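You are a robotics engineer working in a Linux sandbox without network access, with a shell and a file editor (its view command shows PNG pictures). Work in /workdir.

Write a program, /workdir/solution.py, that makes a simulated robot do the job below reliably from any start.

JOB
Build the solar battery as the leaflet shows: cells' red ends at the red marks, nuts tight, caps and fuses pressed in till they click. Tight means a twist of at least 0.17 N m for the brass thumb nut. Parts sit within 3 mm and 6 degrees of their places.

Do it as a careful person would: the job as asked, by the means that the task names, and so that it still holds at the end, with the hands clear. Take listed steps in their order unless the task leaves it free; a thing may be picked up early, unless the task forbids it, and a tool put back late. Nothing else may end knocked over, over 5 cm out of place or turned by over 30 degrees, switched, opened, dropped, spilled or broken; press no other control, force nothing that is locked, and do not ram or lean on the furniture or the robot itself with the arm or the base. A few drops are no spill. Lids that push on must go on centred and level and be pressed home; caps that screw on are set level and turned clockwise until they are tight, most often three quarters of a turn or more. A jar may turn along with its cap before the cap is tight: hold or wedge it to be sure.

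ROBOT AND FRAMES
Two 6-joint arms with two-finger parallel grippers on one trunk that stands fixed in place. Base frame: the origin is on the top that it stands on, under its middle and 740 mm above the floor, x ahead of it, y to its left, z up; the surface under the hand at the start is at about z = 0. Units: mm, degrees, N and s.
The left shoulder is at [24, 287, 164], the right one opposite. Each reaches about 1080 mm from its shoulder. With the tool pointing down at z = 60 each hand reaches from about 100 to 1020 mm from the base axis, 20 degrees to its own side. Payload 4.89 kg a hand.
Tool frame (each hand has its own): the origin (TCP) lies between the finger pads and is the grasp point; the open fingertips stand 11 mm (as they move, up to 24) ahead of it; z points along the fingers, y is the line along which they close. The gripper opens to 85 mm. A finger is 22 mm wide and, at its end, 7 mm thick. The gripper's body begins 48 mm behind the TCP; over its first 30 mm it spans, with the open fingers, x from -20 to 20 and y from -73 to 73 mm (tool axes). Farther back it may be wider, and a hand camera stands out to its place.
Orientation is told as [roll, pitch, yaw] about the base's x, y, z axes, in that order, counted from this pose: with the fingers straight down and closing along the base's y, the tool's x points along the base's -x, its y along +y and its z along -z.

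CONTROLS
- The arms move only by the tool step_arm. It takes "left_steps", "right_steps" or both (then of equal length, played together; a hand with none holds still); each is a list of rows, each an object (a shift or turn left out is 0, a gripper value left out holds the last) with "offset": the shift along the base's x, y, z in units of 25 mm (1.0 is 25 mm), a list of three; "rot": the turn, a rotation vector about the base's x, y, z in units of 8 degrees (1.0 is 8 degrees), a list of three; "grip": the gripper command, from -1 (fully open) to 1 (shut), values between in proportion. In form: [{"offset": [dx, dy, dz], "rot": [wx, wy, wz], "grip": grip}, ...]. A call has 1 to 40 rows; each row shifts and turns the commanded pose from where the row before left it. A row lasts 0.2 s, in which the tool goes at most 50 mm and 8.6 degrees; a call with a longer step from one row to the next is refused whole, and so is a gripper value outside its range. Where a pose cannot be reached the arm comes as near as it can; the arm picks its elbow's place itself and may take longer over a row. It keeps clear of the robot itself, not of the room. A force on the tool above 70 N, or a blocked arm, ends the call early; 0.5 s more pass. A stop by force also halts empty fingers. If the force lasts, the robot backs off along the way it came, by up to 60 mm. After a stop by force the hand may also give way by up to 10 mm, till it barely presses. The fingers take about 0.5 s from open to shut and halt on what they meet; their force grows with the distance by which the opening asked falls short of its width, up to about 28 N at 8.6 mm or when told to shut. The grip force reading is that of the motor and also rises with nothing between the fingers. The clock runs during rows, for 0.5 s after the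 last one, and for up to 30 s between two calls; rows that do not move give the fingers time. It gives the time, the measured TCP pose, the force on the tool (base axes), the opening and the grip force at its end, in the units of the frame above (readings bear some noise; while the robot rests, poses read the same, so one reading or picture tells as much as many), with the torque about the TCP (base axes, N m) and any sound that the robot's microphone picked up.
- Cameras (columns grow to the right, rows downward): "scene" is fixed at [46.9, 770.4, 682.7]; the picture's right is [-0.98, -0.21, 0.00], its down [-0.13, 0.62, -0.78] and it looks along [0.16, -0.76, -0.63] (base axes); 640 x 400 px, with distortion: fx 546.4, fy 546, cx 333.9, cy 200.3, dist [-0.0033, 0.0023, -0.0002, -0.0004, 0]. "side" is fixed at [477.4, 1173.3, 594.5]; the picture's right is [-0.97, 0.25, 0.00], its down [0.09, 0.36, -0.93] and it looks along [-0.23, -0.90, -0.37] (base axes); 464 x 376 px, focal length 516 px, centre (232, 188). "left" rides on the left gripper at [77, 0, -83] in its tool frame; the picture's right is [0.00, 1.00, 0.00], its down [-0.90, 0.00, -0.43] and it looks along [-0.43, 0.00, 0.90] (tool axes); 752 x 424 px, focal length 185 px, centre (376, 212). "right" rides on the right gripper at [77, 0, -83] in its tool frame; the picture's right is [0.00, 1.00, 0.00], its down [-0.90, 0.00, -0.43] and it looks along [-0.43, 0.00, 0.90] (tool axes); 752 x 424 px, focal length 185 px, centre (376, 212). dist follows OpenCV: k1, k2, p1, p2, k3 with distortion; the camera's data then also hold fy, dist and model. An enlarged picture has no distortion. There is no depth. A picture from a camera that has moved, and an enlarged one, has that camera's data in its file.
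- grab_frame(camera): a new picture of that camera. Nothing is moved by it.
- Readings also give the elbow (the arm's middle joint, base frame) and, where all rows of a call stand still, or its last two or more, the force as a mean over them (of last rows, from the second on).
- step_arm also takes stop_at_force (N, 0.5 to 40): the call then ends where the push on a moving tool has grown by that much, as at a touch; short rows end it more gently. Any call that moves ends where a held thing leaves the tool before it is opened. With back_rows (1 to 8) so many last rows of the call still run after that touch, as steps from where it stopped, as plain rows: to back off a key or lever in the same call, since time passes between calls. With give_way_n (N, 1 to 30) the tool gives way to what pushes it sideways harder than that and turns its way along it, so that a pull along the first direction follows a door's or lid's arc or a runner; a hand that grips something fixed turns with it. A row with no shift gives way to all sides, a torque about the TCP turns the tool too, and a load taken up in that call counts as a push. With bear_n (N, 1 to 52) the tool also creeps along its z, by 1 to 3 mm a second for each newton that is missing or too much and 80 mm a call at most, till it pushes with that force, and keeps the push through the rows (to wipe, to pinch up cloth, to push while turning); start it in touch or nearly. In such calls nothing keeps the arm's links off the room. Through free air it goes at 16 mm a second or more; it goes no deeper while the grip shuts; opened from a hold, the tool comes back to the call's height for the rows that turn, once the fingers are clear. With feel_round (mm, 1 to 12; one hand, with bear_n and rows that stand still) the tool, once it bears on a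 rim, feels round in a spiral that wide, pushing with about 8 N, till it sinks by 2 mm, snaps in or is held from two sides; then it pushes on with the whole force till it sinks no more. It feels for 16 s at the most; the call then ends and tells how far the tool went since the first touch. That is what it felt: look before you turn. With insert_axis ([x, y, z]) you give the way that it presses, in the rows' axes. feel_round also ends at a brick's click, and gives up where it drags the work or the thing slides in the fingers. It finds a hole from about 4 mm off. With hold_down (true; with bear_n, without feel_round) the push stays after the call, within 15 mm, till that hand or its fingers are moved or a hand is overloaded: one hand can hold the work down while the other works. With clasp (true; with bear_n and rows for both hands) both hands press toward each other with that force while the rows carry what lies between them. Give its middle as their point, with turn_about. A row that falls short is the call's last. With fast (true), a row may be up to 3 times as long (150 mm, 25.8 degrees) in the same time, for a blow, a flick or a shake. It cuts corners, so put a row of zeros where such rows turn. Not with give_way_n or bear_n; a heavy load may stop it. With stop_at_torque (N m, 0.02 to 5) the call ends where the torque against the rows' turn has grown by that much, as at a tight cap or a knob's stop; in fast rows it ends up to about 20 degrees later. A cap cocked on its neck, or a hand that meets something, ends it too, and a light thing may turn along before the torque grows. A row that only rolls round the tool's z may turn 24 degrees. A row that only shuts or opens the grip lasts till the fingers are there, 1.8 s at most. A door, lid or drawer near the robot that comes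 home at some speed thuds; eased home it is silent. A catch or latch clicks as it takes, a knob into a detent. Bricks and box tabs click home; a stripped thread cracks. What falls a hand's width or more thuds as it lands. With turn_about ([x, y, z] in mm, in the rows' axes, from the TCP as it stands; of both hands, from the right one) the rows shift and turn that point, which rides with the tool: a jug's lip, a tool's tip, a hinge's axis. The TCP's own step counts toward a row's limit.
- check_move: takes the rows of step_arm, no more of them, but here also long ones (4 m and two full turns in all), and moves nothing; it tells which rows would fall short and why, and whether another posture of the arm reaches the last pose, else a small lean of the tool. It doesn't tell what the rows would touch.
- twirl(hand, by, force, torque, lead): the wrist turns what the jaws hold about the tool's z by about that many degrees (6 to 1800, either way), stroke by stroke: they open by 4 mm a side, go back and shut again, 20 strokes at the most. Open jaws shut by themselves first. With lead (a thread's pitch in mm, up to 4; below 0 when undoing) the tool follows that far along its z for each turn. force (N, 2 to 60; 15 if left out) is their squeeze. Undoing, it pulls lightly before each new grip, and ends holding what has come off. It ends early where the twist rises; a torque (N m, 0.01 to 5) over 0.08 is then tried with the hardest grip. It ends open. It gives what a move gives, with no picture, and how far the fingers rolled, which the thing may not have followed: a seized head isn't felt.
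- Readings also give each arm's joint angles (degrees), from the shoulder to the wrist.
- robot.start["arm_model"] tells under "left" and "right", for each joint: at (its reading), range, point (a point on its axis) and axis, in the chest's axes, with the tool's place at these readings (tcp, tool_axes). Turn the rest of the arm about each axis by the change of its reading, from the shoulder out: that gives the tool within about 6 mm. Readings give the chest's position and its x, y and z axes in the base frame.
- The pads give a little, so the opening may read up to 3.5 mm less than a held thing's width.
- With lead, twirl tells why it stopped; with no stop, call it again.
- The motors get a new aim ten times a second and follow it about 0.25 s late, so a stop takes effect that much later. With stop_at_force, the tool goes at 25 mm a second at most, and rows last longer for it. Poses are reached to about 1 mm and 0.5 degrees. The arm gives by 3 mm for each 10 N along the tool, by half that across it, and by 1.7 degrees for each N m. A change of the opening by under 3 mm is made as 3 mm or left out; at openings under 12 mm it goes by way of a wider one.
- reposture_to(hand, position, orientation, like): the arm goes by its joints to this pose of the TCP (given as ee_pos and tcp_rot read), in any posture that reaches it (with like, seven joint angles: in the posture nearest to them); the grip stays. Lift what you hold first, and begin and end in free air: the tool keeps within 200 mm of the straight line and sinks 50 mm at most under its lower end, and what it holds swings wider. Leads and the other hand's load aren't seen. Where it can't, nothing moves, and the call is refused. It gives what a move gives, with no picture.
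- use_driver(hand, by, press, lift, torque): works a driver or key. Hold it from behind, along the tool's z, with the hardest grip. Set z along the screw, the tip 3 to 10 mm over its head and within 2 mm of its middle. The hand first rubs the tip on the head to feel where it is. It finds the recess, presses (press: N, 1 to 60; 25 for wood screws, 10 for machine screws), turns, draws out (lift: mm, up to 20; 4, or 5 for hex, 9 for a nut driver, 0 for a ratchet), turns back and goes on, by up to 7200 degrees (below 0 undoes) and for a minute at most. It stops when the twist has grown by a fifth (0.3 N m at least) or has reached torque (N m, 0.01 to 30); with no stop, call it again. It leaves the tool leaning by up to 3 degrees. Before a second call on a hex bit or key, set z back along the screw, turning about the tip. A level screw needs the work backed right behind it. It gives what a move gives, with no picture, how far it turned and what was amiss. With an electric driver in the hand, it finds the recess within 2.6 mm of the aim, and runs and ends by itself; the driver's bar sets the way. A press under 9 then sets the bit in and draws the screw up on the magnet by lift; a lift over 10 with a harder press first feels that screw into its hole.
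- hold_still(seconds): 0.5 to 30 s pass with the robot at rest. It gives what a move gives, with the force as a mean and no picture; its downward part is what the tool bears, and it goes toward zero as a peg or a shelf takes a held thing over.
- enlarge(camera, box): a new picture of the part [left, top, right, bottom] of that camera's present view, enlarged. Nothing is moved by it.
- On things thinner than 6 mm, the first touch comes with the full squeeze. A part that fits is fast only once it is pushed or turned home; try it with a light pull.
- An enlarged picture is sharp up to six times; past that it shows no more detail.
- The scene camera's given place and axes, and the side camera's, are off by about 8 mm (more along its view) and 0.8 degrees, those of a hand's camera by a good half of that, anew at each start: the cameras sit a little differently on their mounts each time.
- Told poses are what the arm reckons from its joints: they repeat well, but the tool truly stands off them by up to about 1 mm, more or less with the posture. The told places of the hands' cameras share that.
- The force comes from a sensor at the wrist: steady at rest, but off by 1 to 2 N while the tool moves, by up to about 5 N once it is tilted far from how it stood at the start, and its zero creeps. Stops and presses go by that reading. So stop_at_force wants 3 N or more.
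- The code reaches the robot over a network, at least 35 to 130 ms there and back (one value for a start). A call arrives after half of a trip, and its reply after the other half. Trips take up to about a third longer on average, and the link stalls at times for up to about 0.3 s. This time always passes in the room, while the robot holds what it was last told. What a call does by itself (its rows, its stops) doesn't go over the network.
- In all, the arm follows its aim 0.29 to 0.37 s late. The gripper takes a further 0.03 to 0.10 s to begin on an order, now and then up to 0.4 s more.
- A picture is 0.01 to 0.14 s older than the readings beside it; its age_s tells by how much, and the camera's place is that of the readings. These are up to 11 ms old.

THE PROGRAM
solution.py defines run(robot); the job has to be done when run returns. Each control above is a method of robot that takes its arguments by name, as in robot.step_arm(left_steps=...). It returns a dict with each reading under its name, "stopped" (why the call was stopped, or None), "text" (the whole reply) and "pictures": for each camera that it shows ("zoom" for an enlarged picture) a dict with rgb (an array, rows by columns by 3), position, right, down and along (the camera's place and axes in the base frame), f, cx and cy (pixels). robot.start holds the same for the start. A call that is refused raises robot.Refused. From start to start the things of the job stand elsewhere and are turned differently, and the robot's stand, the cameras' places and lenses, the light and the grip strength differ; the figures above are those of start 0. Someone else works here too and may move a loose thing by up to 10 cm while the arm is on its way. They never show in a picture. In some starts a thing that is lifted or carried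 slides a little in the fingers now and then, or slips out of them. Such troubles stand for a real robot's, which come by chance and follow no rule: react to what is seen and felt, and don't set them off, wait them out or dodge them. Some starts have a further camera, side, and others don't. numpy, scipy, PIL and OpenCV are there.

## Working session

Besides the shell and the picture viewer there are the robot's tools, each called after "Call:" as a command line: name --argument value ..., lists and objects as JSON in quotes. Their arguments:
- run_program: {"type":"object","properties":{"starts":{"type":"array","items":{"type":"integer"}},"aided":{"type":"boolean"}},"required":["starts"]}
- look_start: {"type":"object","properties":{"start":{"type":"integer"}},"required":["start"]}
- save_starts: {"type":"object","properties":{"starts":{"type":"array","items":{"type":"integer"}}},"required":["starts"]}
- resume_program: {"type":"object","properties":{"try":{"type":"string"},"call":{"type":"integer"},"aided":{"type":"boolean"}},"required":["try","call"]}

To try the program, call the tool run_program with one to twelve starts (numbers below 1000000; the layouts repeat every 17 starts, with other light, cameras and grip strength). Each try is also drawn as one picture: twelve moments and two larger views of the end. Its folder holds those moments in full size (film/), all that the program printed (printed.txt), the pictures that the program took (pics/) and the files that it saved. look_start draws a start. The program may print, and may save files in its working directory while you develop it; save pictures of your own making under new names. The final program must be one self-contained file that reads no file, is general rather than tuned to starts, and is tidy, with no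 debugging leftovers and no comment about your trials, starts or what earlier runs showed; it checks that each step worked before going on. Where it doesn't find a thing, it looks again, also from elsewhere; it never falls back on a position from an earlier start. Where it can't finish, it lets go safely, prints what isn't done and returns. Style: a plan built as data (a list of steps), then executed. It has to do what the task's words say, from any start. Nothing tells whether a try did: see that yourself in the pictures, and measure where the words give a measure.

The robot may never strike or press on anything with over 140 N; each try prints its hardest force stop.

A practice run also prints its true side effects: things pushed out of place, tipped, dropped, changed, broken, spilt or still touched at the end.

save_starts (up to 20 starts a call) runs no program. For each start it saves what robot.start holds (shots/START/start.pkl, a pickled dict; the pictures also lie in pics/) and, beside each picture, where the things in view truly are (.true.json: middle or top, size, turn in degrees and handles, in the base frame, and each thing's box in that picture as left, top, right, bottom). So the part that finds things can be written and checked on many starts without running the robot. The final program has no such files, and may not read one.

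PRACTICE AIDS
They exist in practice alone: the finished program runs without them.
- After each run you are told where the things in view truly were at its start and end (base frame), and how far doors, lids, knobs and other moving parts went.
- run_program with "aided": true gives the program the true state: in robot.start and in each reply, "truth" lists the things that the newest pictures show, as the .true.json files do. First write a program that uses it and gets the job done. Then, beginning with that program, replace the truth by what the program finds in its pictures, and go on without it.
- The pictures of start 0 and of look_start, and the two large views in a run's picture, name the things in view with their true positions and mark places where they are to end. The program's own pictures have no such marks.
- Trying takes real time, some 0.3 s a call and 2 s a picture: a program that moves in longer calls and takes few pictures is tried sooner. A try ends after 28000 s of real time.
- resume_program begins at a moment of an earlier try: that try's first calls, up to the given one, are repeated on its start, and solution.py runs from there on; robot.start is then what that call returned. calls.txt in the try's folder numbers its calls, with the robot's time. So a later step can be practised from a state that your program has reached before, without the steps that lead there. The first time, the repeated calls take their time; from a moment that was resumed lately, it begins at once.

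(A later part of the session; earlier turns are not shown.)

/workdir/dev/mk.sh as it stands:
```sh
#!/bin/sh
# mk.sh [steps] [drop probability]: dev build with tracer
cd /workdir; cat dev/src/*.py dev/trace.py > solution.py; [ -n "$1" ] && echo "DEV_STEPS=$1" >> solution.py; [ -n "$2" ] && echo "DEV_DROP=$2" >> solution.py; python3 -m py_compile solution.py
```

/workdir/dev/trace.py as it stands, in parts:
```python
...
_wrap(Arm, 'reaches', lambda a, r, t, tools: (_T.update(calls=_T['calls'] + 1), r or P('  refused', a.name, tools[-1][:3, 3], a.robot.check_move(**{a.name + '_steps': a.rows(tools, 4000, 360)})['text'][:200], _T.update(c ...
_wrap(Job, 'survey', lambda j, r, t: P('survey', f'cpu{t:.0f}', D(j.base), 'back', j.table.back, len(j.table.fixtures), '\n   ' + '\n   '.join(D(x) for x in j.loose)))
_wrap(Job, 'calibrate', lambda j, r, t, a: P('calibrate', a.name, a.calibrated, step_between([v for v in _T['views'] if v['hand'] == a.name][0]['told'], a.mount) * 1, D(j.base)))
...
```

```bash
cd /workdir/dev && cat src/50_bench.py
```

```text
# ---------------------------------------------------------------- knowing where things are

class Bench:
    """The arms and all that is known of the table; moves the cameras about to keep that knowledge fresh."""
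    SURVEYS = ((0, 0), (120, 15), (-120, -15), (60, 30))
    BEARINGS = (((-5, -12), (22, 12)), ((25, -15), (42, 15)))
    CLOSE, WIDE = 18, 130

    def __init__(self, robot):
        self.arms = [Arm(robot, "left"), Arm(robot, "right")]
        self.room = Room(robot, self.arms)
        self.span = (self.arms[1].pose[1, 3] - 100, min(self.arms[0].pose[1, 3] + 300, 680))
        self.base, self.table, self.surveys = None, None, 0
        self.loose, self.mounted = [], {}

    @property
    def assembly(self):
        return [self.base, *self.mounted.values()] if self.base else []

    def parts(self, *without):
        return [thing for thing in self.assembly + self.loose if thing not in without]

    def surroundings(self, *without):
        return Surroundings(self.room, self.parts(*without) + (self.table.fixtures if self.table else []))

    def travel(self, arm, tool, opening=None, parking=False):
        """Takes the empty hand up, and then over everything to the pose or to the clear height above it."""
        around = self.surroundings()
        risen, above = around.lifted(np.array([arm.aim, tool]))
        way = around.lifted(self.room.way(arm, risen, above))
        self.set_out(arm, [risen, *way, tool], parking)
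        arm.move(way, opening=opening)

    def set_out(self, arm, tools, parking=False):
        """Raises the hand to the first of the poses, and makes sure that the arm can go on through the others."""
        if tools[0][2, 3] > arm.aim[2, 3] + 1 and not arm.follow(tools[:1], 20) and arm.reply["stopped"]:
            raise Trouble(f"the {arm.name} hand is caught")
        if not parking:
            self.make_way(arm, tools)
        if not arm.reaches(tools[1:]):
            arm.shunned.append((tools[-1], np.inf))
            raise Trouble(f"the {arm.name} hand can't get there")

    def make_way(self, arm, tools):
        """Has the other arm stand aside for these poses of the arm."""
        other, stand = self.room.other(arm), self.room.stand_for(arm, tools)
        if not other.is_at(stand):
            self.travel(other, stand, parking=True)

    def sweep(self):
        """Pictures of the whole table; each sweep takes them from other places than the one before."""
        offset, yaw = self.SURVEYS[self.surveys % len(self.SURVEYS)]
        self.surveys += 1
        count = int(np.ceil((self.span[1] - self.span[0]) / 250)) + 1
        stations = np.clip(np.linspace(*self.span, count) + offset, *self.span)
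        views = []
        for arm in self.arms:
            mine = sorted((y for y in stations if (y - np.median(stations)) * arm.side > -10), key=lambda y: -arm.side * y)
            shots = [(shift(x, y, 335) @ turn(Z, yaw) @ turn(Y, tilt) @ TOOL_DOWN, edges)
                     for y in mine for x, tilt, edges in ((340, 10, (20, 310)), (440, 0, (270, 590)))]
            taken = []
            for tool, edges in shots:
                if np.isfinite(self.room.strain(arm, tool[None])[0]):
                    self.travel(arm, tool, opening=85)
                    taken.append(arm.picture([(x, tool[1, 3] + y, 0) for x in edges for y in (-215, 215)], 0))
            if arm.table_colour is None:
                arm.table_colour = table_colour([view.rgb for view in taken])
            views += taken
        return views

    def survey(self, sought):
        """Finds the base and all loose parts afresh."""
        views = self.sweep()
        self.find_base(views)
        for arm in self.arms[::-1]:
            if not arm.calibrated:
                self.table = Table(views)
                self.calibrate(arm)
        self.table.refresh(views)
        self.loose = identify(FAMILIES, views, self.assembly, self.on_table, sought)

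    def on_table(self, view, pixel):
        """The level on which a part seen at that pixel would lie; none beyond where parts can be."""
        point = view.on_level(pixel, 10)
        within = 40 < point[0] < self.table.back - 3 and abs(point[1] - self.base.centre[1]) < 620
        return {self.table.level(point)} if within else ()

    def on_base(self, thing):
        return (abs(apply(inverse(self.base.pose), thing.centre)) < BASE.corners.max(0))[:2].all()

    def find_base(self, views):
        """Finds the base, with what is mounted on it, wherever it stands in the views."""
        solids = [dataclasses.replace(solid, colour="any", centre=apply(step.seat, solid.centre))
                  for step in self.mounted for solid in step.part.solids]
        built = Part("battery", BASE.solids + solids, BASE.spots) if solids else BASE
        groups = [[view for view in views if view.arm is arm] for arm in self.arms] + [[view] for view in views]
        found = [thing for group in groups for thing in search(built, group, [], lambda *_: (-6, 4))]
        if not found:
            raise Trouble("the base is not to be seen")
        self.base = self.base or Thing(BASE, np.eye(4))
        self.place_base(max(found, key=standing).pose)
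        self.room.mind(self.assembly)

    def place_base(self, frame):
        """Takes the base, with what is mounted on it, to stand level on the table where a fit has put its top."""
        level = shift(*apply(frame, 84 * Z)[:2]) @ turn(Z, np.degrees(np.arctan2(frame[1, 0], frame[0, 0])))
        change, self.base.pose = level @ inverse(self.base.pose), level
        for thing in self.mounted.values():
            thing.pose = change @ thing.pose

    def calibrate(self, arm):
        """Looks at the base from six sides to learn how the camera sits on the hand."""
        around, plates = self.surroundings(), self.base.centre * [1, 1, 0] + 84 * Z
        tools = around.lifted(np.array([arm.viewpoint(plates, height, yaw, 8, aside) for yaw in range(0, 360, 30)
                                        for height in (150, 270) for aside in (-25, 0, 25)]))
        tools = tools[self.room.strain(arm, tools) < 0.6]
        traits = np.c_[tools[:, :3, 3] / 100, 1.5 * tools[:, :2, 0]]
        chosen = [0]
        while len(chosen) < min(6, len(tools)):
            chosen.append(norm(traits[:, None] - traits[chosen]).min(1).argmax())
        if len(chosen) > 1:
            views = []
            for tool in sorted(tools[chosen], key=lambda each: arm.posture(each[None])[0][0, 3]):
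                self.travel(arm, tool)
                views.append(arm.picture(self.base.corners, 5))
            arm.calibrated = calibrate(arm, views, self.base)
            if not arm.calibrated and self.surveys < 3:
                raise Trouble("the base has been moved")

    def look(self, thing, margin, handy=None, like=None):
        """Two pictures of the thing from places that see it unhindered.

        handy: the arm that had best take them. like: a tool pose to stay near to.
        """
        around, others = self.surroundings(), self.parts(thing)
        height = max(240 - thing.centre[2], 150, 1.7 * thing.part.radius, 1.9 * margin)
        options = []
        for arm, bearings in itertools.product(self.arms, self.BEARINGS):
            extra = 3 * (handy not in (arm, None)) + bearings[0][0] / 15
            if any(option[0] < extra + 1.5 for option in options):
                continue
            for yaw, tilt in itertools.product(range(0, 360, 30), (0, 20, -20)):
                tools = around.lifted(np.array([arm.viewpoint(thing.centre, height, yaw, *each, tilt) for each in bearings]))
                cost = self.room.strain(arm, tools).sum() + abs(tilt) / 30 + (tools[:, 2, 3].mean() - thing.centre[2]) / 100
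                if np.isfinite(cost):
                    rolls = arm.posture(np.array([tools[1], arm.aim if like is None else like]))[0][:, 3]
                    cost += np.ptp(rolls) / 200 + 4 * sum(hidden(inner_points(thing), arm, tool, others) for tool in tools)
                    options.append((cost + extra, arm, tools))
        if not options:
            raise Trouble(f"no camera gets near the {thing.part.name}")
        _, arm, tools = min(options, key=lambda option: option[0])
        views = []
        for tool in tools:
            self.travel(arm, tool, opening=85)
            views.append(arm.picture(thing.corners, margin))
        return views

    def recognise(self, thing, views, margin):
        """What the views show of the thing's family within the margin round its place, other than the known parts."""
        known, reach, bottom = self.parts(), thing.part.radius + margin, thing.corners[:, 2].min()
        raised = {bottom} if bottom > 14 or self.on_base(thing) else set()

        def levels(view, pixel):
            near = norm(view.on_level(pixel, thing.centre[2]) - thing.centre) < reach
            return raised | {self.table.level(view.on_level(pixel, 10))} if near else ()

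        def credible(each):
            needed = max(each.part.proof if margin == self.CLOSE else SURE, 0.6 * (each.part is not thing.part),
                         0.78 * (each.part in CAPS and each.tilt > 20 and self.on_base(each)))
            in_range = each.centre[2] < 155 and each.corners[:, 0].min() < self.table.back - 5
            return each.support > needed and in_range and not any(overlap(each, other) for other in self.loose)

        unmoved = Thing(thing.part, thing.pose)
        fit([unmoved], views, known, (3, 3, 3, 4, 4, 4), (4, 2.5, 1.5, 1))
        doubt(unmoved, views, known, raised | {self.table.level(thing.centre)})
        found = identify([family for family in FAMILIES if thing.part in family], views, known, levels, thing.part, 12)
        found = list(filter(credible, contest(found, [unmoved])))
        if not any(each.part is thing.part and each.support > PLAIN for each in found):
            hunt = Hunt(thing.part, views, known + self.table.fixtures, thing.centre, reach)
            found = contest(found, sorted(filter(credible, hunt.finds()), key=standing)[-1:])
        return [straightened(righted(each, views), views, known) for each in found]

    def inspect(self, thing, handy=None, like=None, margin=CLOSE):
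        """Looks closely at where a loose thing was seen, and round about if it has gone; gives it as it lies now."""
        widened = False
        for _ in range(6):
            views = self.look(thing, margin, handy, like)
            self.loose = [other for other in self.loose if other is not thing]
            found = self.recognise(thing, views, margin)
            self.loose += found
            alike, widened = [each for each in found if each.part is thing.part], widened or margin == self.WIDE
            if alike:
                expected, thing = thing.centre, max(alike, key=standing)
                if margin == self.CLOSE and norm(thing.centre - expected) < self.CLOSE:
                    return thing
            elif widened:
                break
            margin = self.CLOSE if alike else self.WIDE
        raise Trouble(f"the {thing.part.name} is not where it was")

    def follow_base(self, views, *others):
        """Fits the base and what is mounted on it to the views."""
        others = self.loose + [thing for thing in others if thing not in self.loose]
        before = self.base.pose
        self.place_base(before)
        found = fit(self.assembly, views, others, (3, 3, 0.4, 0.1, 0.1, 2))
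        if not found:
            self.place_base(before)
        return found

    def seat(self, step):
        """The step's seat, on the studs as they really stand."""
        seat = self.base.pose @ step.seat
        studs = [(apply(self.base.pose @ other.seat, stud), apply(thing.pose, stud))
                 for other, thing in self.mounted.items() if other.part is CELL for stud in ((0, 33, 85), (0, -33, 85))]
        studs += [(apply(self.base.pose, post),) * 2 for post in ((104, 33, 94), (-104, -33, 94))]
        studs = np.array([each for each in studs if norm((each[0] - seat[:3, 3])[:2]) < 30])
        if not len(studs):
            return seat
        drawn, real = studs[:, 0] * [1, 1, 0], studs[:, 1] * [1, 1, 0]
        twist = np.degrees(np.cross(unit(drawn[0] - drawn[-1]), unit(real[0] - real[-1])))
        return moved(seat, np.r_[np.mean(real - drawn, 0), twist])
```

```bash
cd /workdir/dev && cat src/60_job.py
```

```text
# ---------------------------------------------------------------- doing the job

class Job(Bench):
    """Carries out the steps of the plan."""
    ATTEMPTS = 14
    TIGHT = 0.25
    LOWEST_CARRY = 30

    def __init__(self, robot):
        super().__init__(robot)
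        self.held, self.floor = None, self.LOWEST_CARRY

    @property
    def clicked(self):
        """Whether a click has been heard since the last part was picked up."""
        return any(arm.clicked for arm in self.arms)

    def install(self, step):
        """Tries until the step's part sits in its seat; tells whether it does."""
        self.floor = self.LOWEST_CARRY
        for _ in range(self.ATTEMPTS):
            try:
                if self.attempt(step):
                    return True
            except Exception as trouble:
                print(f"{step.label}: {trouble}")
        return False

    def attempt(self, step):
        """Takes a part to the step's seat or, if it lies badly for that, to a better place; tells whether it is mounted."""
        fallen = self.put_back()
        if fallen:
            self.seek(step, fallen)
        if not any(thing.part is step.part for thing in self.loose):
            self.survey(step.part)
        candidates = [thing for thing in self.loose if thing.part is step.part]
        if not candidates:
            self.inspect(Thing(step.part, shift(z=40) @ self.base.pose), self.arms[self.surveys % 2], None, self.WIDE)
            return False
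        several = sum(other.part is step.part for other in PLAN) > 1
        thing = max(candidates, key=lambda each: each.support - each.tilt / 300
                    + several * (self.on_base(each) - norm(each.centre - self.base.centre) / 700))
        self.room.mind(self.assembly + [Thing(step.part, self.seat(step))])
        rough = self.surroundings(thing).to_seat(thing, self.seat(step), self.arms)
        expected = thing.centre
        thing = self.inspect(thing, rough.arm, thing.pose @ rough.grip) if rough else self.inspect(thing)
        if norm((thing.centre - expected)[:2]) > 25 and self.table.level(expected):
            self.loose = []
            raise Trouble(f"the {thing.part.name} has been moved, and maybe its tray")
        error = self.misfit(step, thing)
        if norm(error[:2]) < 2.5 and error[2] < step.let_go and norm(error[3:]) < 6:
            return self.complete(step, thing, rough.arm if rough else self.arms[0])
        carry = self.choose(step, thing)
        if carry is None:
            self.drag(thing)
            return False
        self.pick(thing, carry)
        if carry.staged:
            self.set_down(carry.target)
            return False
        self.insert(step, thing, carry)
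        return self.complete(step, thing, carry.arm)

    def choose(self, step, thing):
        """A carry to the seat or else one to the table that leads on to the seat; None if no grip reaches the thing."""
        around, seat = self.surroundings(thing), self.seat(step)
        direct = around.to_seat(thing, seat, self.arms)
        if direct and direct.cost < 5:
            return direct
        options = [(direct.cost - 4, direct)] if direct else []
        spots = self.table.free_spots(thing, self.parts(thing), seat[:3, 3])
        as_it_lies = shift(*-thing.centre[:2], -thing.corners[:, 2].min()) @ thing.pose
        for rest in [resting(thing.part, up) for up in thing.part.rests[:max(2, thing.rest)]] + [as_it_lies]:
            if rest is as_it_lies and (options or thing.on_edge and not self.on_base(thing)):
                break
            for carry in around.to_table(thing, rest, spots)[:5]:
                placed = Thing(thing.part, carry.target)
                onward = around.to_seat(placed, seat, self.arms)
                if onward or rest is as_it_lies or placed.rest < thing.rest:
                    options.append((carry.cost / 2 + (onward.cost if onward else CHANCE.uniform(20, 24)), carry))
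        return min(options, key=lambda option: option[0])[1] if options else None

    def drag(self, thing):
        """Draws a thing out of a tight spot with shut fingers bearing on its top."""
        way = self.surroundings(thing).to_open(thing)
        if way is None:
            thing.support -= 0.2
            raise Trouble(f"the {thing.part.name} can't be reached")
        arm, tool, move = way
        self.travel(arm, tool, opening=0)
        self.descend(arm, shift(z=8) @ tool, 6)
        arm.lower(shift(z=-4) @ tool, 4, 1.5)
        arm.shunned.append((tool, 1.5))
        arm.bear(7, 1)
        arm.bear(7, norm(move) / 15, move)
        thing.pose = shift(*move) @ thing.pose

    def pick(self, thing, carry):
        arm = carry.arm
        self.travel(arm, thing.pose @ carry.grip, opening=carry.opening)
        tool = thing.pose @ carry.grip
        clear = 15 + thing.corners[:, 2].max() - tip_height(tool, carry.opening)
        self.descend(arm, shift(z=clear) @ tool, 8)
        view, others = arm.picture(thing.corners), self.parts(thing)
        if hidden(inner_points(thing), arm, arm.pose, others + [view.hand]) < 0.4:
            fit([thing], [view], others, (2, 2, 0.2, 0.5, 0.5, 2), (2.5, 1.5), view.frame[:3, :3])
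            if thing.support < min(0.25 + thing.part.radius / 150, SURE):
                raise Trouble(f"the {thing.part.name} has been moved")
        tool = thing.pose @ carry.grip
        self.descend(arm, tool, 6, slack=2)
        arm.grip(0)
        slip = step_between(inverse(carry.grip), inverse(arm.pose) @ thing.pose)
        carry.grip = inverse(moved(inverse(carry.grip), slip * [1, 0, 1, 0, 1, 0]))
        if not -3.5 < arm.width - carry.width < 2.5:
            arm.shunned.append((tool, 1.5))
            arm.grip(carry.opening)
            raise Trouble(f"the jaws didn't get hold of the {thing.part.name}")
        self.held = (thing, carry, thing.pose)
        self.track_load()
        for each in self.arms:
            each.clicked = False

    def track_load(self):
        """Takes the held thing to be where the hand has it now."""
        thing, carry, _ = self.held
        thing.pose = carry.arm.pose @ inverse(carry.grip)
        carry.arm.load = apply(inverse(carry.arm.pose), edge_points(thing)[::3])

    def descend(self, arm, tool, force, slack=0.0):
        """Goes down to a pose where nothing should be in the way."""
        if tool[2, 3] < arm.aim[2, 3] and arm.lower(tool, force, 5) and arm.pose[2, 3] - tool[2, 3] > slack:
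            arm.shunned.append((tool, 1.5))
            raise Trouble(f"the {arm.name} hand met something on its way down")

    def carry_to(self, target):
        """Takes the held thing to a pose or just above it: by a low way, unless something unseen has been met on one."""
        thing, carry, _ = self.held
        arm, around, tool = carry.arm, self.surroundings(thing), target @ carry.grip
        self.track_load()
        way = around.low_way(arm, tool, self.floor, self.table.back)
        self.set_out(arm, [*way, tool])
        arrived = arm.follow(way[1:], 30, stop_at_force=10)
        self.track_load()
        if not arrived:
            self.floor = around.top
            raise Trouble(f"the {arm.name} hand met something on its way")
        if not carry.holds:
            raise Trouble(f"the {thing.part.name} slipped out")

    def release(self):
        _, carry, _ = self.held
        self.track_load()
        carry.arm.grip(carry.width + Surroundings.RELEASE)
        self.held, carry.arm.load = None, NO_LOAD

    def set_down(self, target):
        _, carry, _ = self.held
        self.carry_to(target)
        carry.arm.lower(shift(z=12) @ target @ carry.grip, 8, 5)
        carry.arm.lower(shift(z=-3) @ target @ carry.grip, 4, 1.5)
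        self.release()

    def put_back(self):
        """Empties the hand, if it can by putting what it holds back where it came from; else gives the thing that it lost."""
        if not self.held:
            return None
        thing, carry, origin = self.held
        with contextlib.suppress(Trouble):
            if carry.holds:
                return self.set_down(origin)
        with contextlib.suppress(Trouble):
            if carry.holds:
                carry.arm.lower(shift(z=-thing.corners[:, 2].min()) @ carry.arm.aim, 6, 5)
        self.release()
        return thing

    def seek(self, step, thing):
        """Looks for a fallen part in its seat and round where it fell; failing that, calls for a fresh survey."""
        fall = self.surroundings(thing).close_up(thing.centre).headroom(edge_points(thing))[0].min()
        thing.pose = shift(z=-fall) @ thing.pose
        with contextlib.suppress(Trouble):
            if norm(self.misfit(step, thing)[:2]) < 20:
                self.check(step, thing)
        try:
            self.inspect(thing)
        except Trouble:
            self.loose = []

    def line_up(self, step, thing, carry):
        """Looks at the held part over its seat; gives the tool's pose that would seat it."""
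        arm, spin = carry.arm, pose(rotation=(inverse(self.seat(step)) @ carry.target)[:3, :3])
        above = shift(z=step.entry + Surroundings.CLEARANCE + step.aside / 7)
        places = [above @ shift(*side * step.aside * (carry.target @ carry.grip)[:3, 1]) @ carry.target for side in (1, -1)]
        costs = [self.room.strain(arm, (place @ carry.grip)[None])[0] + norm(place[:3, 3] - thing.centre) / 100
                 + 2 * (apply(place, thing.part.corners)[:, 0].max() > self.table.back) for place in places]
        self.carry_to(places[np.argmin(costs)])
        seated = Thing(thing.part, carry.target)
        view = arm.picture(np.vstack([seated.corners, thing.corners]), 45 if thing.part.radius < 100 else 5)
        if not self.follow_base([view], thing):
            self.loose = []
            raise Trouble("the base has been moved")
        firm, slid = Thing(thing.part, thing.pose), Thing(thing.part, thing.pose)
        fit([firm], [view], self.parts(thing), (0.4, 0.2, 0.25, 0.2, 0.4, 0.2), (1.5, 1, 1), arm.pose[:3, :3])
        fit([slid], [view], self.parts(thing), (2, 0.2, 2, 0.3, 5, 0.3), (5, 3, 1.5, 1), arm.pose[:3, :3])
        best = slid if slid.support > firm.support + 0.12 else firm
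        thing.pose, thing.support = best.pose, best.support
        if best.support < LIKELY:
            raise Trouble(f"the {thing.part.name} has slid in the fingers")
        carry.grip = inverse(thing.pose) @ arm.pose
        carry.target = self.seat(step) @ spin
        if step.aside:
            self.carry_to(above @ carry.target)
        return carry.target @ carry.grip

    def insert(self, step, thing, carry):
        """Puts the held part into its seat, feeling round for it if need be, and lets go."""
        arm, weight = carry.arm, 8 if thing.part is CELL else 4
        hops = [radius * np.array([np.cos(spin), np.sin(spin)]) for radius, count in ((0, 1), (0.9, 6), (1.8, 9))
                for spin in np.linspace(0, 2 * np.pi, count, endpoint=False)]
        heights = []
        for some in (hops[:1], hops + hops[:1]):
            tool = self.line_up(step, thing, carry)
            self.descend(arm, shift(z=step.entry + 4) @ tool, 10, slack=4)
            for hop in some:
                arm.move([shift(*hop, step.entry + 4) @ tool], pace=8)
                arm.lower(shift(*hop, -1) @ tool, weight, 1.5)
                heights.append(arm.pose[2, 3] - tool[2, 3])
                rim, touch = np.median(heights), arm.pose[:2, 3]
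                if 1.5 < heights[-1] < max((step.entry + step.let_go) / 2, step.entry - 4, rim - 2.5):
                    arm.bear(15, 2, give_way_n=3)
                skid = norm(arm.pose[:2, 3] - touch)
                if arm.pose[2, 3] - tool[2, 3] + skid / 2 < step.let_go + np.clip(rim - step.entry - 0.5, 0, 3):
                    return self.release()
                arm.move([shift(z=4) @ arm.pose])
                if arm.reading("ft_force")[2] < -weight - 4:
                    return self.release()
        raise Trouble(f"the {thing.part.name} doesn't go in")

    def complete(self, step, thing, arm):
        """Tightens or presses the part as the step asks, and checks that it sits."""
        for _ in range(3):
            firm = {"tighten": self.tighten, "press": self.press}.get(step.finish, lambda *_: True)(step, thing, arm)
            error = self.check(step, thing, arm)
            if norm(error[:2]) > 2.5 or norm(error[3:]) > 10:
                break
            if firm and abs(error[2]) < 2 and norm(error[3:]) < 5:
                self.loose.remove(thing)
                self.mounted[step] = thing
                return True
            if not step.finish:
                self.press(step, thing, arm)
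        raise Trouble(f"the {thing.part.name} doesn't sit right")

    def nearest_seat(self, step, thing):
        """The step's seat, turned as the thing is if its symmetry allows."""
        spins = self.seat(step) @ turns_of(step.part)
        return spins[np.argmax(spins[:, :3, 0] @ thing.pose[:3, 0])]

    def misfit(self, step, thing):
        """The shift and turn by which the thing is off its seat."""
        return step_between(self.nearest_seat(step, thing), thing.pose) * [1, 1, 1, 1, 1, thing.part.symmetry < ROUND]

    def check(self, step, thing, arm=None):
        """Looks at a part that should be in its seat; gives how far it is from there."""
        views = self.look(thing, 45 if thing.part.radius < 100 else 5, arm)
        self.follow_base(views)
        others, seat = self.parts(thing), self.nearest_seat(step, thing)
        best = Thing(thing.part, seat)
        fit([best], views, others, (0.6, 0.6, 0.4, 0.05, 0.05, 1), (2, 1.5, 1))
        raised = [Thing(thing.part, shift(z=share * step.entry) @ seat) for share in (0.3, 0.65, 1)]
        for each in raised:
            fit([each], views, others, (3, 3, 3, 4, 4, 4))
        best = max([best] + [each for each in raised if each.support > best.support + 0.1], key=standing)
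        if best.support < (LIKELY if step.finish else SURE):
            raise Trouble(f"the {thing.part.name} isn't in its seat")
        thing.pose, thing.support = best.pose, best.support
        return self.misfit(step, thing)

    def stand_over(self, point, arm, opening, turning):
        """Brings a hand to just above a point; gives the arm and its pose with the fingertips at the point.

        turning: the hand must be upright and free to roll.
        """
        around = self.surroundings()
        tools = pokes(point, opening, (0,) if turning else (0, -15, 15))
        options = []
        for each in self.arms:
            costs = around.arm_cost(each, tools)
            rolls = each.posture(np.vstack([tools, each.aim[None]]))[0][:, 3]
            blocked = np.mean(np.isinf(costs[abs(rolls[:-1]) < 160])) * turning
            costs = costs + leans(tools) / 15 + abs(rolls[:-1] - rolls[-1]) / 200 + 2 * (each is not arm) + 20 * blocked
            options.append((costs.min(), each, tools[costs.argmin()]))
        cost, arm, tool = min(options, key=lambda option: option[0])
        if np.isinf(cost):
            raise Trouble("no hand can get there")
        self.travel(arm, tool, opening=opening)
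        if turning:
            self.make_way(arm, tools)
        return arm, tool

    def press(self, step, thing, arm):
        """Presses the part down with shut fingers; tells whether it has clicked."""
        if not self.clicked:
            arm, tool = self.stand_over(self.seat(step)[:3, 3] * [1, 1, 0] + thing.corners[:, 2].max() * Z, arm, 0, False)
            arm.lower(shift(z=-step.entry) @ tool, 5)
            for force in (30, 52) if step.finish else (15,):
                if not self.clicked:
                    arm.bear(force, 2.5)
            arm.move([shift(z=15) @ tool], pace=10)
        return self.clicked

    def tighten(self, step, thing, arm):
        """Runs the nut down its stud, with the fingertips staying above the busbar; tells whether it has come tight."""
        lowest = self.seat(step)[:3, 3] + 11.5 * Z
        spare = max(thing.corners[:, 2].max() - 6.5 - lowest[2], 0)
        arm, tool = self.stand_over(lowest, arm, 34, True)
        self.descend(arm, shift(z=spare) @ tool, 6, slack=2)
        for _ in range(4):
            if arm.twirl(self.TIGHT, lead=float(np.clip(spare / 3, 0.1, 1))):
                return True
            spare, roll = max(spare - 2.7, 0), step_between(np.eye(4), inverse(tool) @ arm.pose)[5]
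            arm.move([shift(z=spare) @ tool @ turn(Z, roll)])
        return False

    def withdraw(self):
        """Empties the hands and takes them up and away from the work."""
        with contextlib.suppress(Trouble):
            self.put_back()
        for arm in self.arms:
            if not any(arm.is_at(stand) for stand in self.room.stands[arm]):
                with contextlib.suppress(Trouble):
                    self.travel(arm, self.room.stands[arm][0], parking=True)


def run(robot):
    job = Job(robot)
    remaining = list(PLAN)
    while remaining and job.install(remaining[0]):
        remaining.pop(0)
    job.withdraw()
    print("Not done: " + ", ".join(step.label for step in remaining) if remaining else "The battery is built.")
```

```bash
cd /workdir/dev && sed -n 330,625p src/30_vision.py; ls /workdir /workdir/runs 2>/dev/null | tail -30
```

```text
            bare = cast(part.solids, points + unit(normals), -unit(normals))[0] > 1 - PAINT / 2
            for other in part.solids:
                bare &= (other is solid) | (abs(points + unit(normals) - other.centre) > other.half).any(1)
            patches.setdefault(solid.colour, []).append(np.c_[points, normals][bare])
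    return {colour: np.hsplit(np.vstack(each), 2) for colour, each in patches.items()}


SIGHTS = unit(np.array([each for each in itertools.product((-2, -1, 0, 1, 2), repeat=3) if max(map(abs, each)) == 2], float))


@functools.lru_cache(None)
def exposure(part, colour):
    """For each line of sight, which of the part's points of that colour are not hidden by the part itself."""
    points, normals = skin(part)[colour]
    lines = np.broadcast_to(SIGHTS[:, None], (len(SIGHTS), *points.shape))
    return np.isinf(cast(part.solids, points + unit(normals) / 2, lines)[0]) | (SIGHTS @ normals.T <= 0)


def colour_merit(part, poses, views):
    """For each pose: the area that shows the part's colours less the area that doesn't, and the worst colour's share."""
    turned = np.swapaxes(poses[:, :3, :3], 1, 2)
    areas, matches = np.zeros((2, len(skin(part)), len(poses)))
    for index, (colour, (points, normals)) in enumerate(skin(part).items()):
        points, normals = points @ turned + poses[:, None, :3, 3], normals @ turned
        for view in views:
            sight = (view.eye - points) / 200
            seen = np.maximum(np.sum(normals * sight, -1), 0) / norm(sight) ** 3 * view.contains(view.project(points))
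            seen *= exposure(part, colour)[np.argmax((sight[:, :1] @ poses[:, :3, :3])[:, 0] @ SIGHTS.T, 1)]
            areas[index] += seen.sum(1)
            matches[index] += np.sum(seen * view.likeness_at(points, colour), 1)
    shares = np.where(areas >= 0.12 * areas.sum(0), matches / (areas + 1), 1)
    return np.sum(matches - 0.5 * areas, 0), shares.min(0)


def nudged(part, poses, steps):
    """Each pose shifted and turned about the part's middle by its step."""
    middles = apply_each(poses, part.centre[None])[:, 0] + steps[:, :3]
    poses = poses.copy()
    poses[:, :3, :3] = Rotation.from_rotvec(steps[:, 3:], degrees=True).as_matrix() @ poses[:, :3, :3]
    poses[:, :3, 3] = middles - poses[:, :3, :3] @ part.centre
    return poses


def climb(part, start, views, steps, halvings=3):
    """Improves a pose's colour merit by trying the steps (shift and turn) in blends, and halving them when none helps."""
    blends = np.array(list(itertools.product((0, -1, 1), repeat=len(steps)))) @ steps
    for _ in range(4 * halvings):
        poses = nudged(part, np.tile(start, (len(blends), 1, 1)), blends)
        merit, share = colour_merit(part, poses, views)
        start = poses[merit.argmax()]
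        if merit.max() - merit[0] < 0.01 * abs(merit[0]):
            blends, halvings = blends / 2, halvings - 1
            if not halvings:
                break
    return start, merit.max(), share[merit.argmax()]


def resting(part, up):
    """The part's pose when it rests at the origin with that axis up."""
    tipped = turn(np.cross(up, Z), 90) if up[2] == 0 else turn(X, 90 - 90 * up[2])
    return shift(*-apply(tipped, part.centre)[:2], -apply(tipped, part.corners)[:, 2].min()) @ tipped


def strides(part):
    """Steps that suit the part's size: two along the table, one about the vertical and one upward."""
    length = 2.5 + part.radius / 20
    return np.diag([length, length, 3, 0, 0, min(200 / part.radius, 10)])[[0, 1, 5, 2]]


def guesses(part, view, pixel, spot, levels):
    """Poses in which the part would show the spot of colour at that pixel."""
    for up, level in itertools.product(part.rests, levels):
        rest = shift(z=level) @ resting(part, up)
        on_axis = up[2] != 0 and not spot[:2].any()
        poses = np.array([turn(Z, spin) @ rest for spin in np.arange(0, 360 / part.symmetry if on_axis else 360, 15)])
        spots = poses[:, :3, :3] @ spot + poses[:, :3, 3]
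        poses[:, :3, 3] += view.on_level(pixel, spots[0, 2]) - spots
        merit, share = colour_merit(part, poses, [view])
        peaks = np.flatnonzero((merit >= np.roll(merit, 1)) & (merit >= np.roll(merit, -1)) & (share > 0.3))
        for peak in peaks[np.argsort(-merit[peaks])][:4]:
            best, worth, share_there = climb(part, poses[peak], [view], strides(part)[:3], 2)
            if share_there > 0.45 and worth > 0:
                yield best


def inner_points(thing):
    corners = thing.corners
    return (corners[::2] + corners[1::2] + thing.centre) / 3


def hidden(points, arm, tool, others):
    """The share of the points that things or the arm itself hide from its camera when the tool has that pose."""
    eye, links = (tool @ arm.mount)[:3, 3], arm.balls(tool[None])[0, :WRIST.start]
    rays, middles = unit(points - eye), links[:, :3] - eye
    along = np.clip(rays @ middles.T, 0, norm(points - eye)[:, None])
    behind_arm = (norm(along[..., None] * rays[:, None] - middles) < links[:, 3] - 5).any(1)
    return np.mean(behind_arm | (first_hits(others, eye, rays)[0] < norm(points - eye) - 12))


def best_views(points, views, others, count=3):
    """The views that show the points largest, taken from different places."""
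    worth = np.array([view.contains(view.project(points), 4).mean() for view in views])
    for index in np.flatnonzero(worth):
        view = views[index]
        shown = worth[index] * (1 - hidden(points, view.arm, view.tool, others + [view.hand]))
        worth[index] = shown ** 2 * view.scale(points.mean(0))
    chosen = []
    for index in np.argsort(-worth):
        if worth[index] > 0.15 * worth.max() and all(norm(views[index].eye - view.eye) > 30 for view in chosen):
            chosen.append(views[index])
    return chosen[:count]


def standing(thing):
    """How well a fitted thing explains its pictures; upright poses get the benefit of the doubt."""
    return (thing.support - SURE / 2) * thing.weight ** 0.5 * (1.1 - thing.tilt / 900)


def distinct(part, poses):
    """The poses without those in which the part looks as in an earlier one."""
    kept = []
    for frame in poses:
        spins = frame @ turns_of(part)
        if all(norm(apply(other, part.corners) - corners).max() > 2 + part.radius / 20
               for other in kept for corners in (apply(spin, part.corners) for spin in spins)):
            kept.append(frame)
    return kept


def fills(thing, point):
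    local = apply(inverse(thing.pose), point)
    return any((abs(local - solid.centre) < solid.half).all() for solid in thing.part.solids if solid.colour != "clear")


def slanted(part, frame):
    """The pose, and the same tipped a little each way about the part's two level axes."""
    centre = apply(frame, part.centre)
    axes = frame[:3, np.argsort(abs(frame[2, :3]))[:2]].T
    return [frame] + [shift(*centre) @ turn(axis, angle) @ shift(*-centre) @ frame for axis in axes for angle in (-16, 16)]


def doubt(thing, views, others, levels):
    """Marks a fitted thing down for wrong colours, for floating off the levels and for lying inside another."""
    bottom = thing.corners[:, 2].min()
    possible = min(levels) - 7 < bottom < max(levels) + 11 and not any(fills(each, thing.centre) for each in others)
    thing.support *= possible * min(1, colour_merit(thing.part, thing.pose[None], views)[1][0] / 0.55)
    thing.weight *= np.interp(min(abs(bottom - level) for level in levels), (3, 6), (1, 0.55))


def straightened(thing, views, others):
    """The thing, set upright if it seems to lean a little and the views bear that out nearly as well."""
    if not 1 < thing.tilt < 14:
        return thing
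    step = np.r_[0 * X, thing.tilt * unit(np.cross(thing.pose[:3, 2], Z))]
    upright = Thing(thing.part, nudged(thing.part, thing.pose[None], step[None])[0])
    fit([upright], views, others, (2, 2, 2, 0.1, 0.1, 4), (2, 1.5, 1))
    return upright if upright.support > thing.support - 0.07 else thing


def righted(thing, views):
    """The thing, turned end for end if it is a cap and the dark of its bore shows at what was taken for its top."""
    if thing.part not in CAPS:
        return thing
    evidence = 0
    for view, (sign, height) in itertools.product(views, ((-1, 0), (1, 17.5))):
        face = thing.pose @ shift(z=height)
        rim, middle = (view.tones(view.sample(view.project(apply(face, [points]))))[..., 2]
                       for points in (turns_of(thing.part)[:, :3, 0] * 6.5, np.outer(np.linspace(-2, 2, 9), Z)))
        facing = max(sign * face[:3, 2] @ unit(view.eye - face[:3, 3]) - 0.08, 0)
        evidence += sign * facing * (min(np.median(rim) - middle.min(), 0.8) - 0.35)
    return dataclasses.replace(thing, pose=thing.pose @ shift(z=18.5) @ turn(X, 180)) if evidence > 0 else thing


def best_fit(part, poses, views, others, tries, levels):
    """The part in the best of the poses that the guesses lead to, or None. It is tried level first, then aslant."""
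    best = Thing(part, np.eye(4))
    for freedom, play in ((3, (6, 6, 4, 0.1, 0.1, 8)), (4, (6, 6, 4, 8, 8, 8)))[:len(views)]:
        climbed = sorted((climb(part, each, views, strides(part)[:freedom]) for each in poses), key=lambda each: -each[1])
        poses = distinct(part, [each for each, merit, _ in climbed if merit > 0.5 * max(climbed[0][1], 0)])
        things = [Thing(part, each) for each in poses[:tries]]
        for thing in things:
            fit([thing], views, others, play, (4, 2.5, 2, 1.5, 1))
            doubt(thing, views, others, levels)
        things.sort(key=standing, reverse=True)
        if things and things[0].support > best.support + 0.07:
            best = things[0]
        if not 0.3 < best.support < 0.8:
            break
        poses = [each for thing in things[:tries // 3] for each in slanted(part, thing.pose)]
    return best if best.support > SURE else None


def levels_behind(view, pixel, others, levels):
    """The heights on which a thing seen at that pixel may rest; none if a known thing accounts for the colour there."""
    ray = view.rays(pixel[None])
    distance, owner, _, colour = (each[0] for each in first_hits(others + [view.hand], view.eye, ray))
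    if owner == NOTHING:
        return levels
    point = view.eye + distance * ray
    return () if view.likeness_at(point[None], list(COLOURS)[colour])[0, 0] > 0.2 else (point[0, 2],)


def search(part, views, known, levels, tries=4):
    """Things of that kind in the views, other than the known ones.

    levels(view, pixel): the heights on which a thing seen there may rest; none where nothing is looked for.
    """
    patches = [(order, -area, view, pixel, spot) for order, (colour, spot) in enumerate(part.spots) for view in views
               for pixel, area in view.blobs(colour)
               if 50 < area < 4 * part.radius ** 2 and levels(view, pixel)]
    found = []
    for _, _, view, pixel, spot in sorted(patches, key=lambda patch: patch[:2]):
        others = known + found
        heights = levels_behind(view, pixel, others, levels(view, pixel))
        if heights:
            poses = list(guesses(part, view, pixel, np.array(spot), heights))
            chosen = poses and best_views(np.vstack([inner_points(Thing(part, each))[::3] for each in poses]), views, others)
            thing = best_fit(part, poses, chosen, others, tries, heights) if chosen else None
            twins = [other for other in found if thing and overlap(thing, other)]
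            if thing and all(standing(thing) > standing(twin) for twin in twins):
                found = [other for other in found if other not in twins] + [thing]
    return found


def overlap(a, b):
    """Whether two things would fill the same room."""
    def holds(one, other):
        offset = other.centre - one.centre
        offset[2] -= np.clip(offset[2], -8, 8)
        return (abs(offset @ one.pose[:3, :3]) < np.ptp(one.part.corners, axis=0) / 2 + 2).all()

    return holds(a, b) or holds(b, a)


def contest(found, challengers):
    """The things found and those of the challengers that explain their place clearly better, in their stead."""
    for thing in challengers:
        rivals = [each for each in found if overlap(each, thing)]
        if all(standing(thing) > 1.15 * standing(each) for each in rivals):
            found = [each for each in found if each not in rivals] + [thing]
    return found


def identify(families, views, known, levels, sought, tries=4):
    """The things in the views, other than the known ones.

    Within a family, the best fit to a patch of colour wins; in a close call it is the part that is sought.
    """
    found = []
    for family in families:
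        rivals = [thing for part in family for thing in search(part, views, known + found, levels, tries)]
        for thing in sorted(rivals, key=lambda each: -standing(each) * (1.15 if each.part is sought else 1)):
            if not any(overlap(thing, other) for other in found):
                found.append(thing)
    return found


def base_as_seen(view, frame):
    """The base where one view puts it, allowing for a camera that is nearer or farther than told."""
    best = Thing(BASE, frame)
    for height in (0, -8, 8, -16, 16):
        thing = Thing(BASE, climb(BASE, shift(z=height) @ frame, [view], strides(BASE)[:3])[0])
        fit([thing], [view], [], (8, 8, 6, 1, 1, 3), (6, 4, 3, 1.5))
        best = max(best, thing, key=lambda each: each.support)
        if best.support > 0.75:
            break
    return best


def calibrate(arm, views, base):
    """Corrects the camera's place on the tool so that views from several sides agree on where the base stands.

    Tells whether they do.
    """
    told, level = arm.mount, base.pose
    stiffness = np.diag(1 / np.array([30, 30, 0.5, 0.1, 0.1, 10, 4, 4, 8, 0.5, 0.5, 0.5]))
    singly = {view: base_as_seen(view, base.pose) for view in views}
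    frames = {view: thing.pose for view, thing in singly.items() if thing.support > 0.6}
    if len(frames) < min(3, len(views)):
        return False
    for tolerances in ((20, 10, 3, 1), (0.7, 0.4), (0.3, 0.3)):
        outlines = [Outline(view, [Thing(BASE, frame)], []) for view, frame in frames.items()]
        for outline in outlines:
            outline.measure(frames[outline.view], 1.2)
        for tolerance in tolerances:
            rows, wants = zip(*(outline.equations(base.pose, tolerance) for outline in outlines))
            prior = np.r_[step_between(base.pose, level), step_between(arm.mount, told)]
            rows, wants = np.vstack(rows + (stiffness,)), np.concatenate(wants + (stiffness @ prior,))
            step = np.linalg.solve(rows.T @ rows, rows.T @ wants)
            base.pose, arm.mount = moved(base.pose, step[:6]), moved(arm.mount, step[6:])
        frames = dict.fromkeys(views, base.pose)
    agreed = all(np.divide(*each.support(base.pose)) > max(0.5, singly[each.view].support - 0.15) for each in outlines)
    if agreed and norm(step_between(told, arm.mount) / [24, 24, 32, 3, 3, 3]) < 1:
        return True
    base.pose, arm.mount = level, told
    return False
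026_start135
026_start136
026_start137
026_start139
026_start143
026_start147
027_start148
027_start149
027_start150
027_start151
027_start152
027_start153
027_start154
027_start155
027_start156
027_start157
027_start158
027_start159
028_start160
028_start161
028_start162
028_start163
028_start164
028_start165
028_start166
028_start167
028_start168
028_start169
028_start170
028_start171
```

```bash
cd /workdir/dev && sed -i "s/_wrap(Job, 'survey', lambda j, r, t: /_wrap(Job, 'survey', lambda j, r, t, *a: /" trace.py && grep -n "'survey'" trace.py | cut -c1-80 && ./mk.sh '[]'
```

```text
48:_wrap(Job, 'survey', lambda j, r, t, *a: P('survey', f'cpu{t:.0f}', D(j.base)
```

Call:
run_program --starts '[0]'

```text
start 0: the program ran to its end; ended at 9 s after 4 calls; force stops 0; side effects: none; picture: runs/029_start0/film.png
truly, at the start (base frame, mm): battery base middle [342.0, -47.0, 51.0], turned -96.0 degrees; blue battery cell middle [435.0, 349.0, 52.0], turned 86.0 degrees; blue battery cell middle [450.0, 245.0, 52.0], turned -90.0 degrees; blue battery cell middle [450.0, 165.0, 52.0], turned -90.0 degrees; red busbar middle [325.0, 215.0, 11.0], turned 0.0 degrees; orange busbar middle [325.0, 335.0, 11.0], turned 0.0 degrees; orange busbar middle [337.0, 154.0, 11.0], turned 6.0 degrees; black busbar middle [325.0, 275.0, 11.0], turned 0.0 degrees; white clamp bar middle [365.0, -315.0, 11.0], turned 0.0 degrees; clear terminal guard middle [365.0, -425.0, 41.0], turned 0.0 degrees; brass thumb nut middle [260.0, 326.0, 15.0], turned -39.0 degrees; brass thumb nut middle [70.0, 267.0, 9.0], turned 64.0 degrees; brass thumb nut middle [111.0, 156.0, 9.0], turned -176.0 degrees; brass thumb nut middle [122.0, 37.0, 9.0], turned 62.0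 degrees; brass thumb nut middle [152.0, -227.0, 9.0], turned -120.0 degrees; brass thumb nut middle [292.0, -260.0, 15.0], turned 90.0 degrees
truly, at the end (base frame, mm): battery base middle [342.0, -47.0, 51.0], turned -96.0 degrees; blue battery cell middle [435.0, 349.0, 52.0], turned 86.0 degrees; blue battery cell middle [450.0, 245.0, 52.0], turned -90.0 degrees; blue battery cell middle [450.0, 165.0, 52.0], turned -90.0 degrees; red busbar middle [325.0, 215.0, 11.0], turned 0.0 degrees; orange busbar middle [325.0, 335.0, 11.0], turned 0.0 degrees; orange busbar middle [337.0, 154.0, 11.0], turned 6.0 degrees; black busbar middle [325.0, 275.0, 11.0], turned 0.0 degrees; white clamp bar middle [365.0, -315.0, 11.0], turned 0.0 degrees; clear terminal guard middle [365.0, -425.0, 41.0], turned 0.0 degrees; brass thumb nut middle [260.0, 326.0, 15.0], turned -39.0 degrees; brass thumb nut middle [70.0, 267.0, 9.0], turned 64.0 degrees; brass thumb nut middle [111.0, 156.0, 9.0], turned -176.0 degrees; brass thumb nut middle [122.0, 37.0, 9.0], turned 62.0 degrees; brass thumb nut middle [152.0, -227.0, 9.0], turned -120.0 degrees; red post cap middle [344.0, -260.0, 16.0], turned 90.0 degrees
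The battery is built.
[c4] real 8 cpu 0 MB 91 robot 8.90
```

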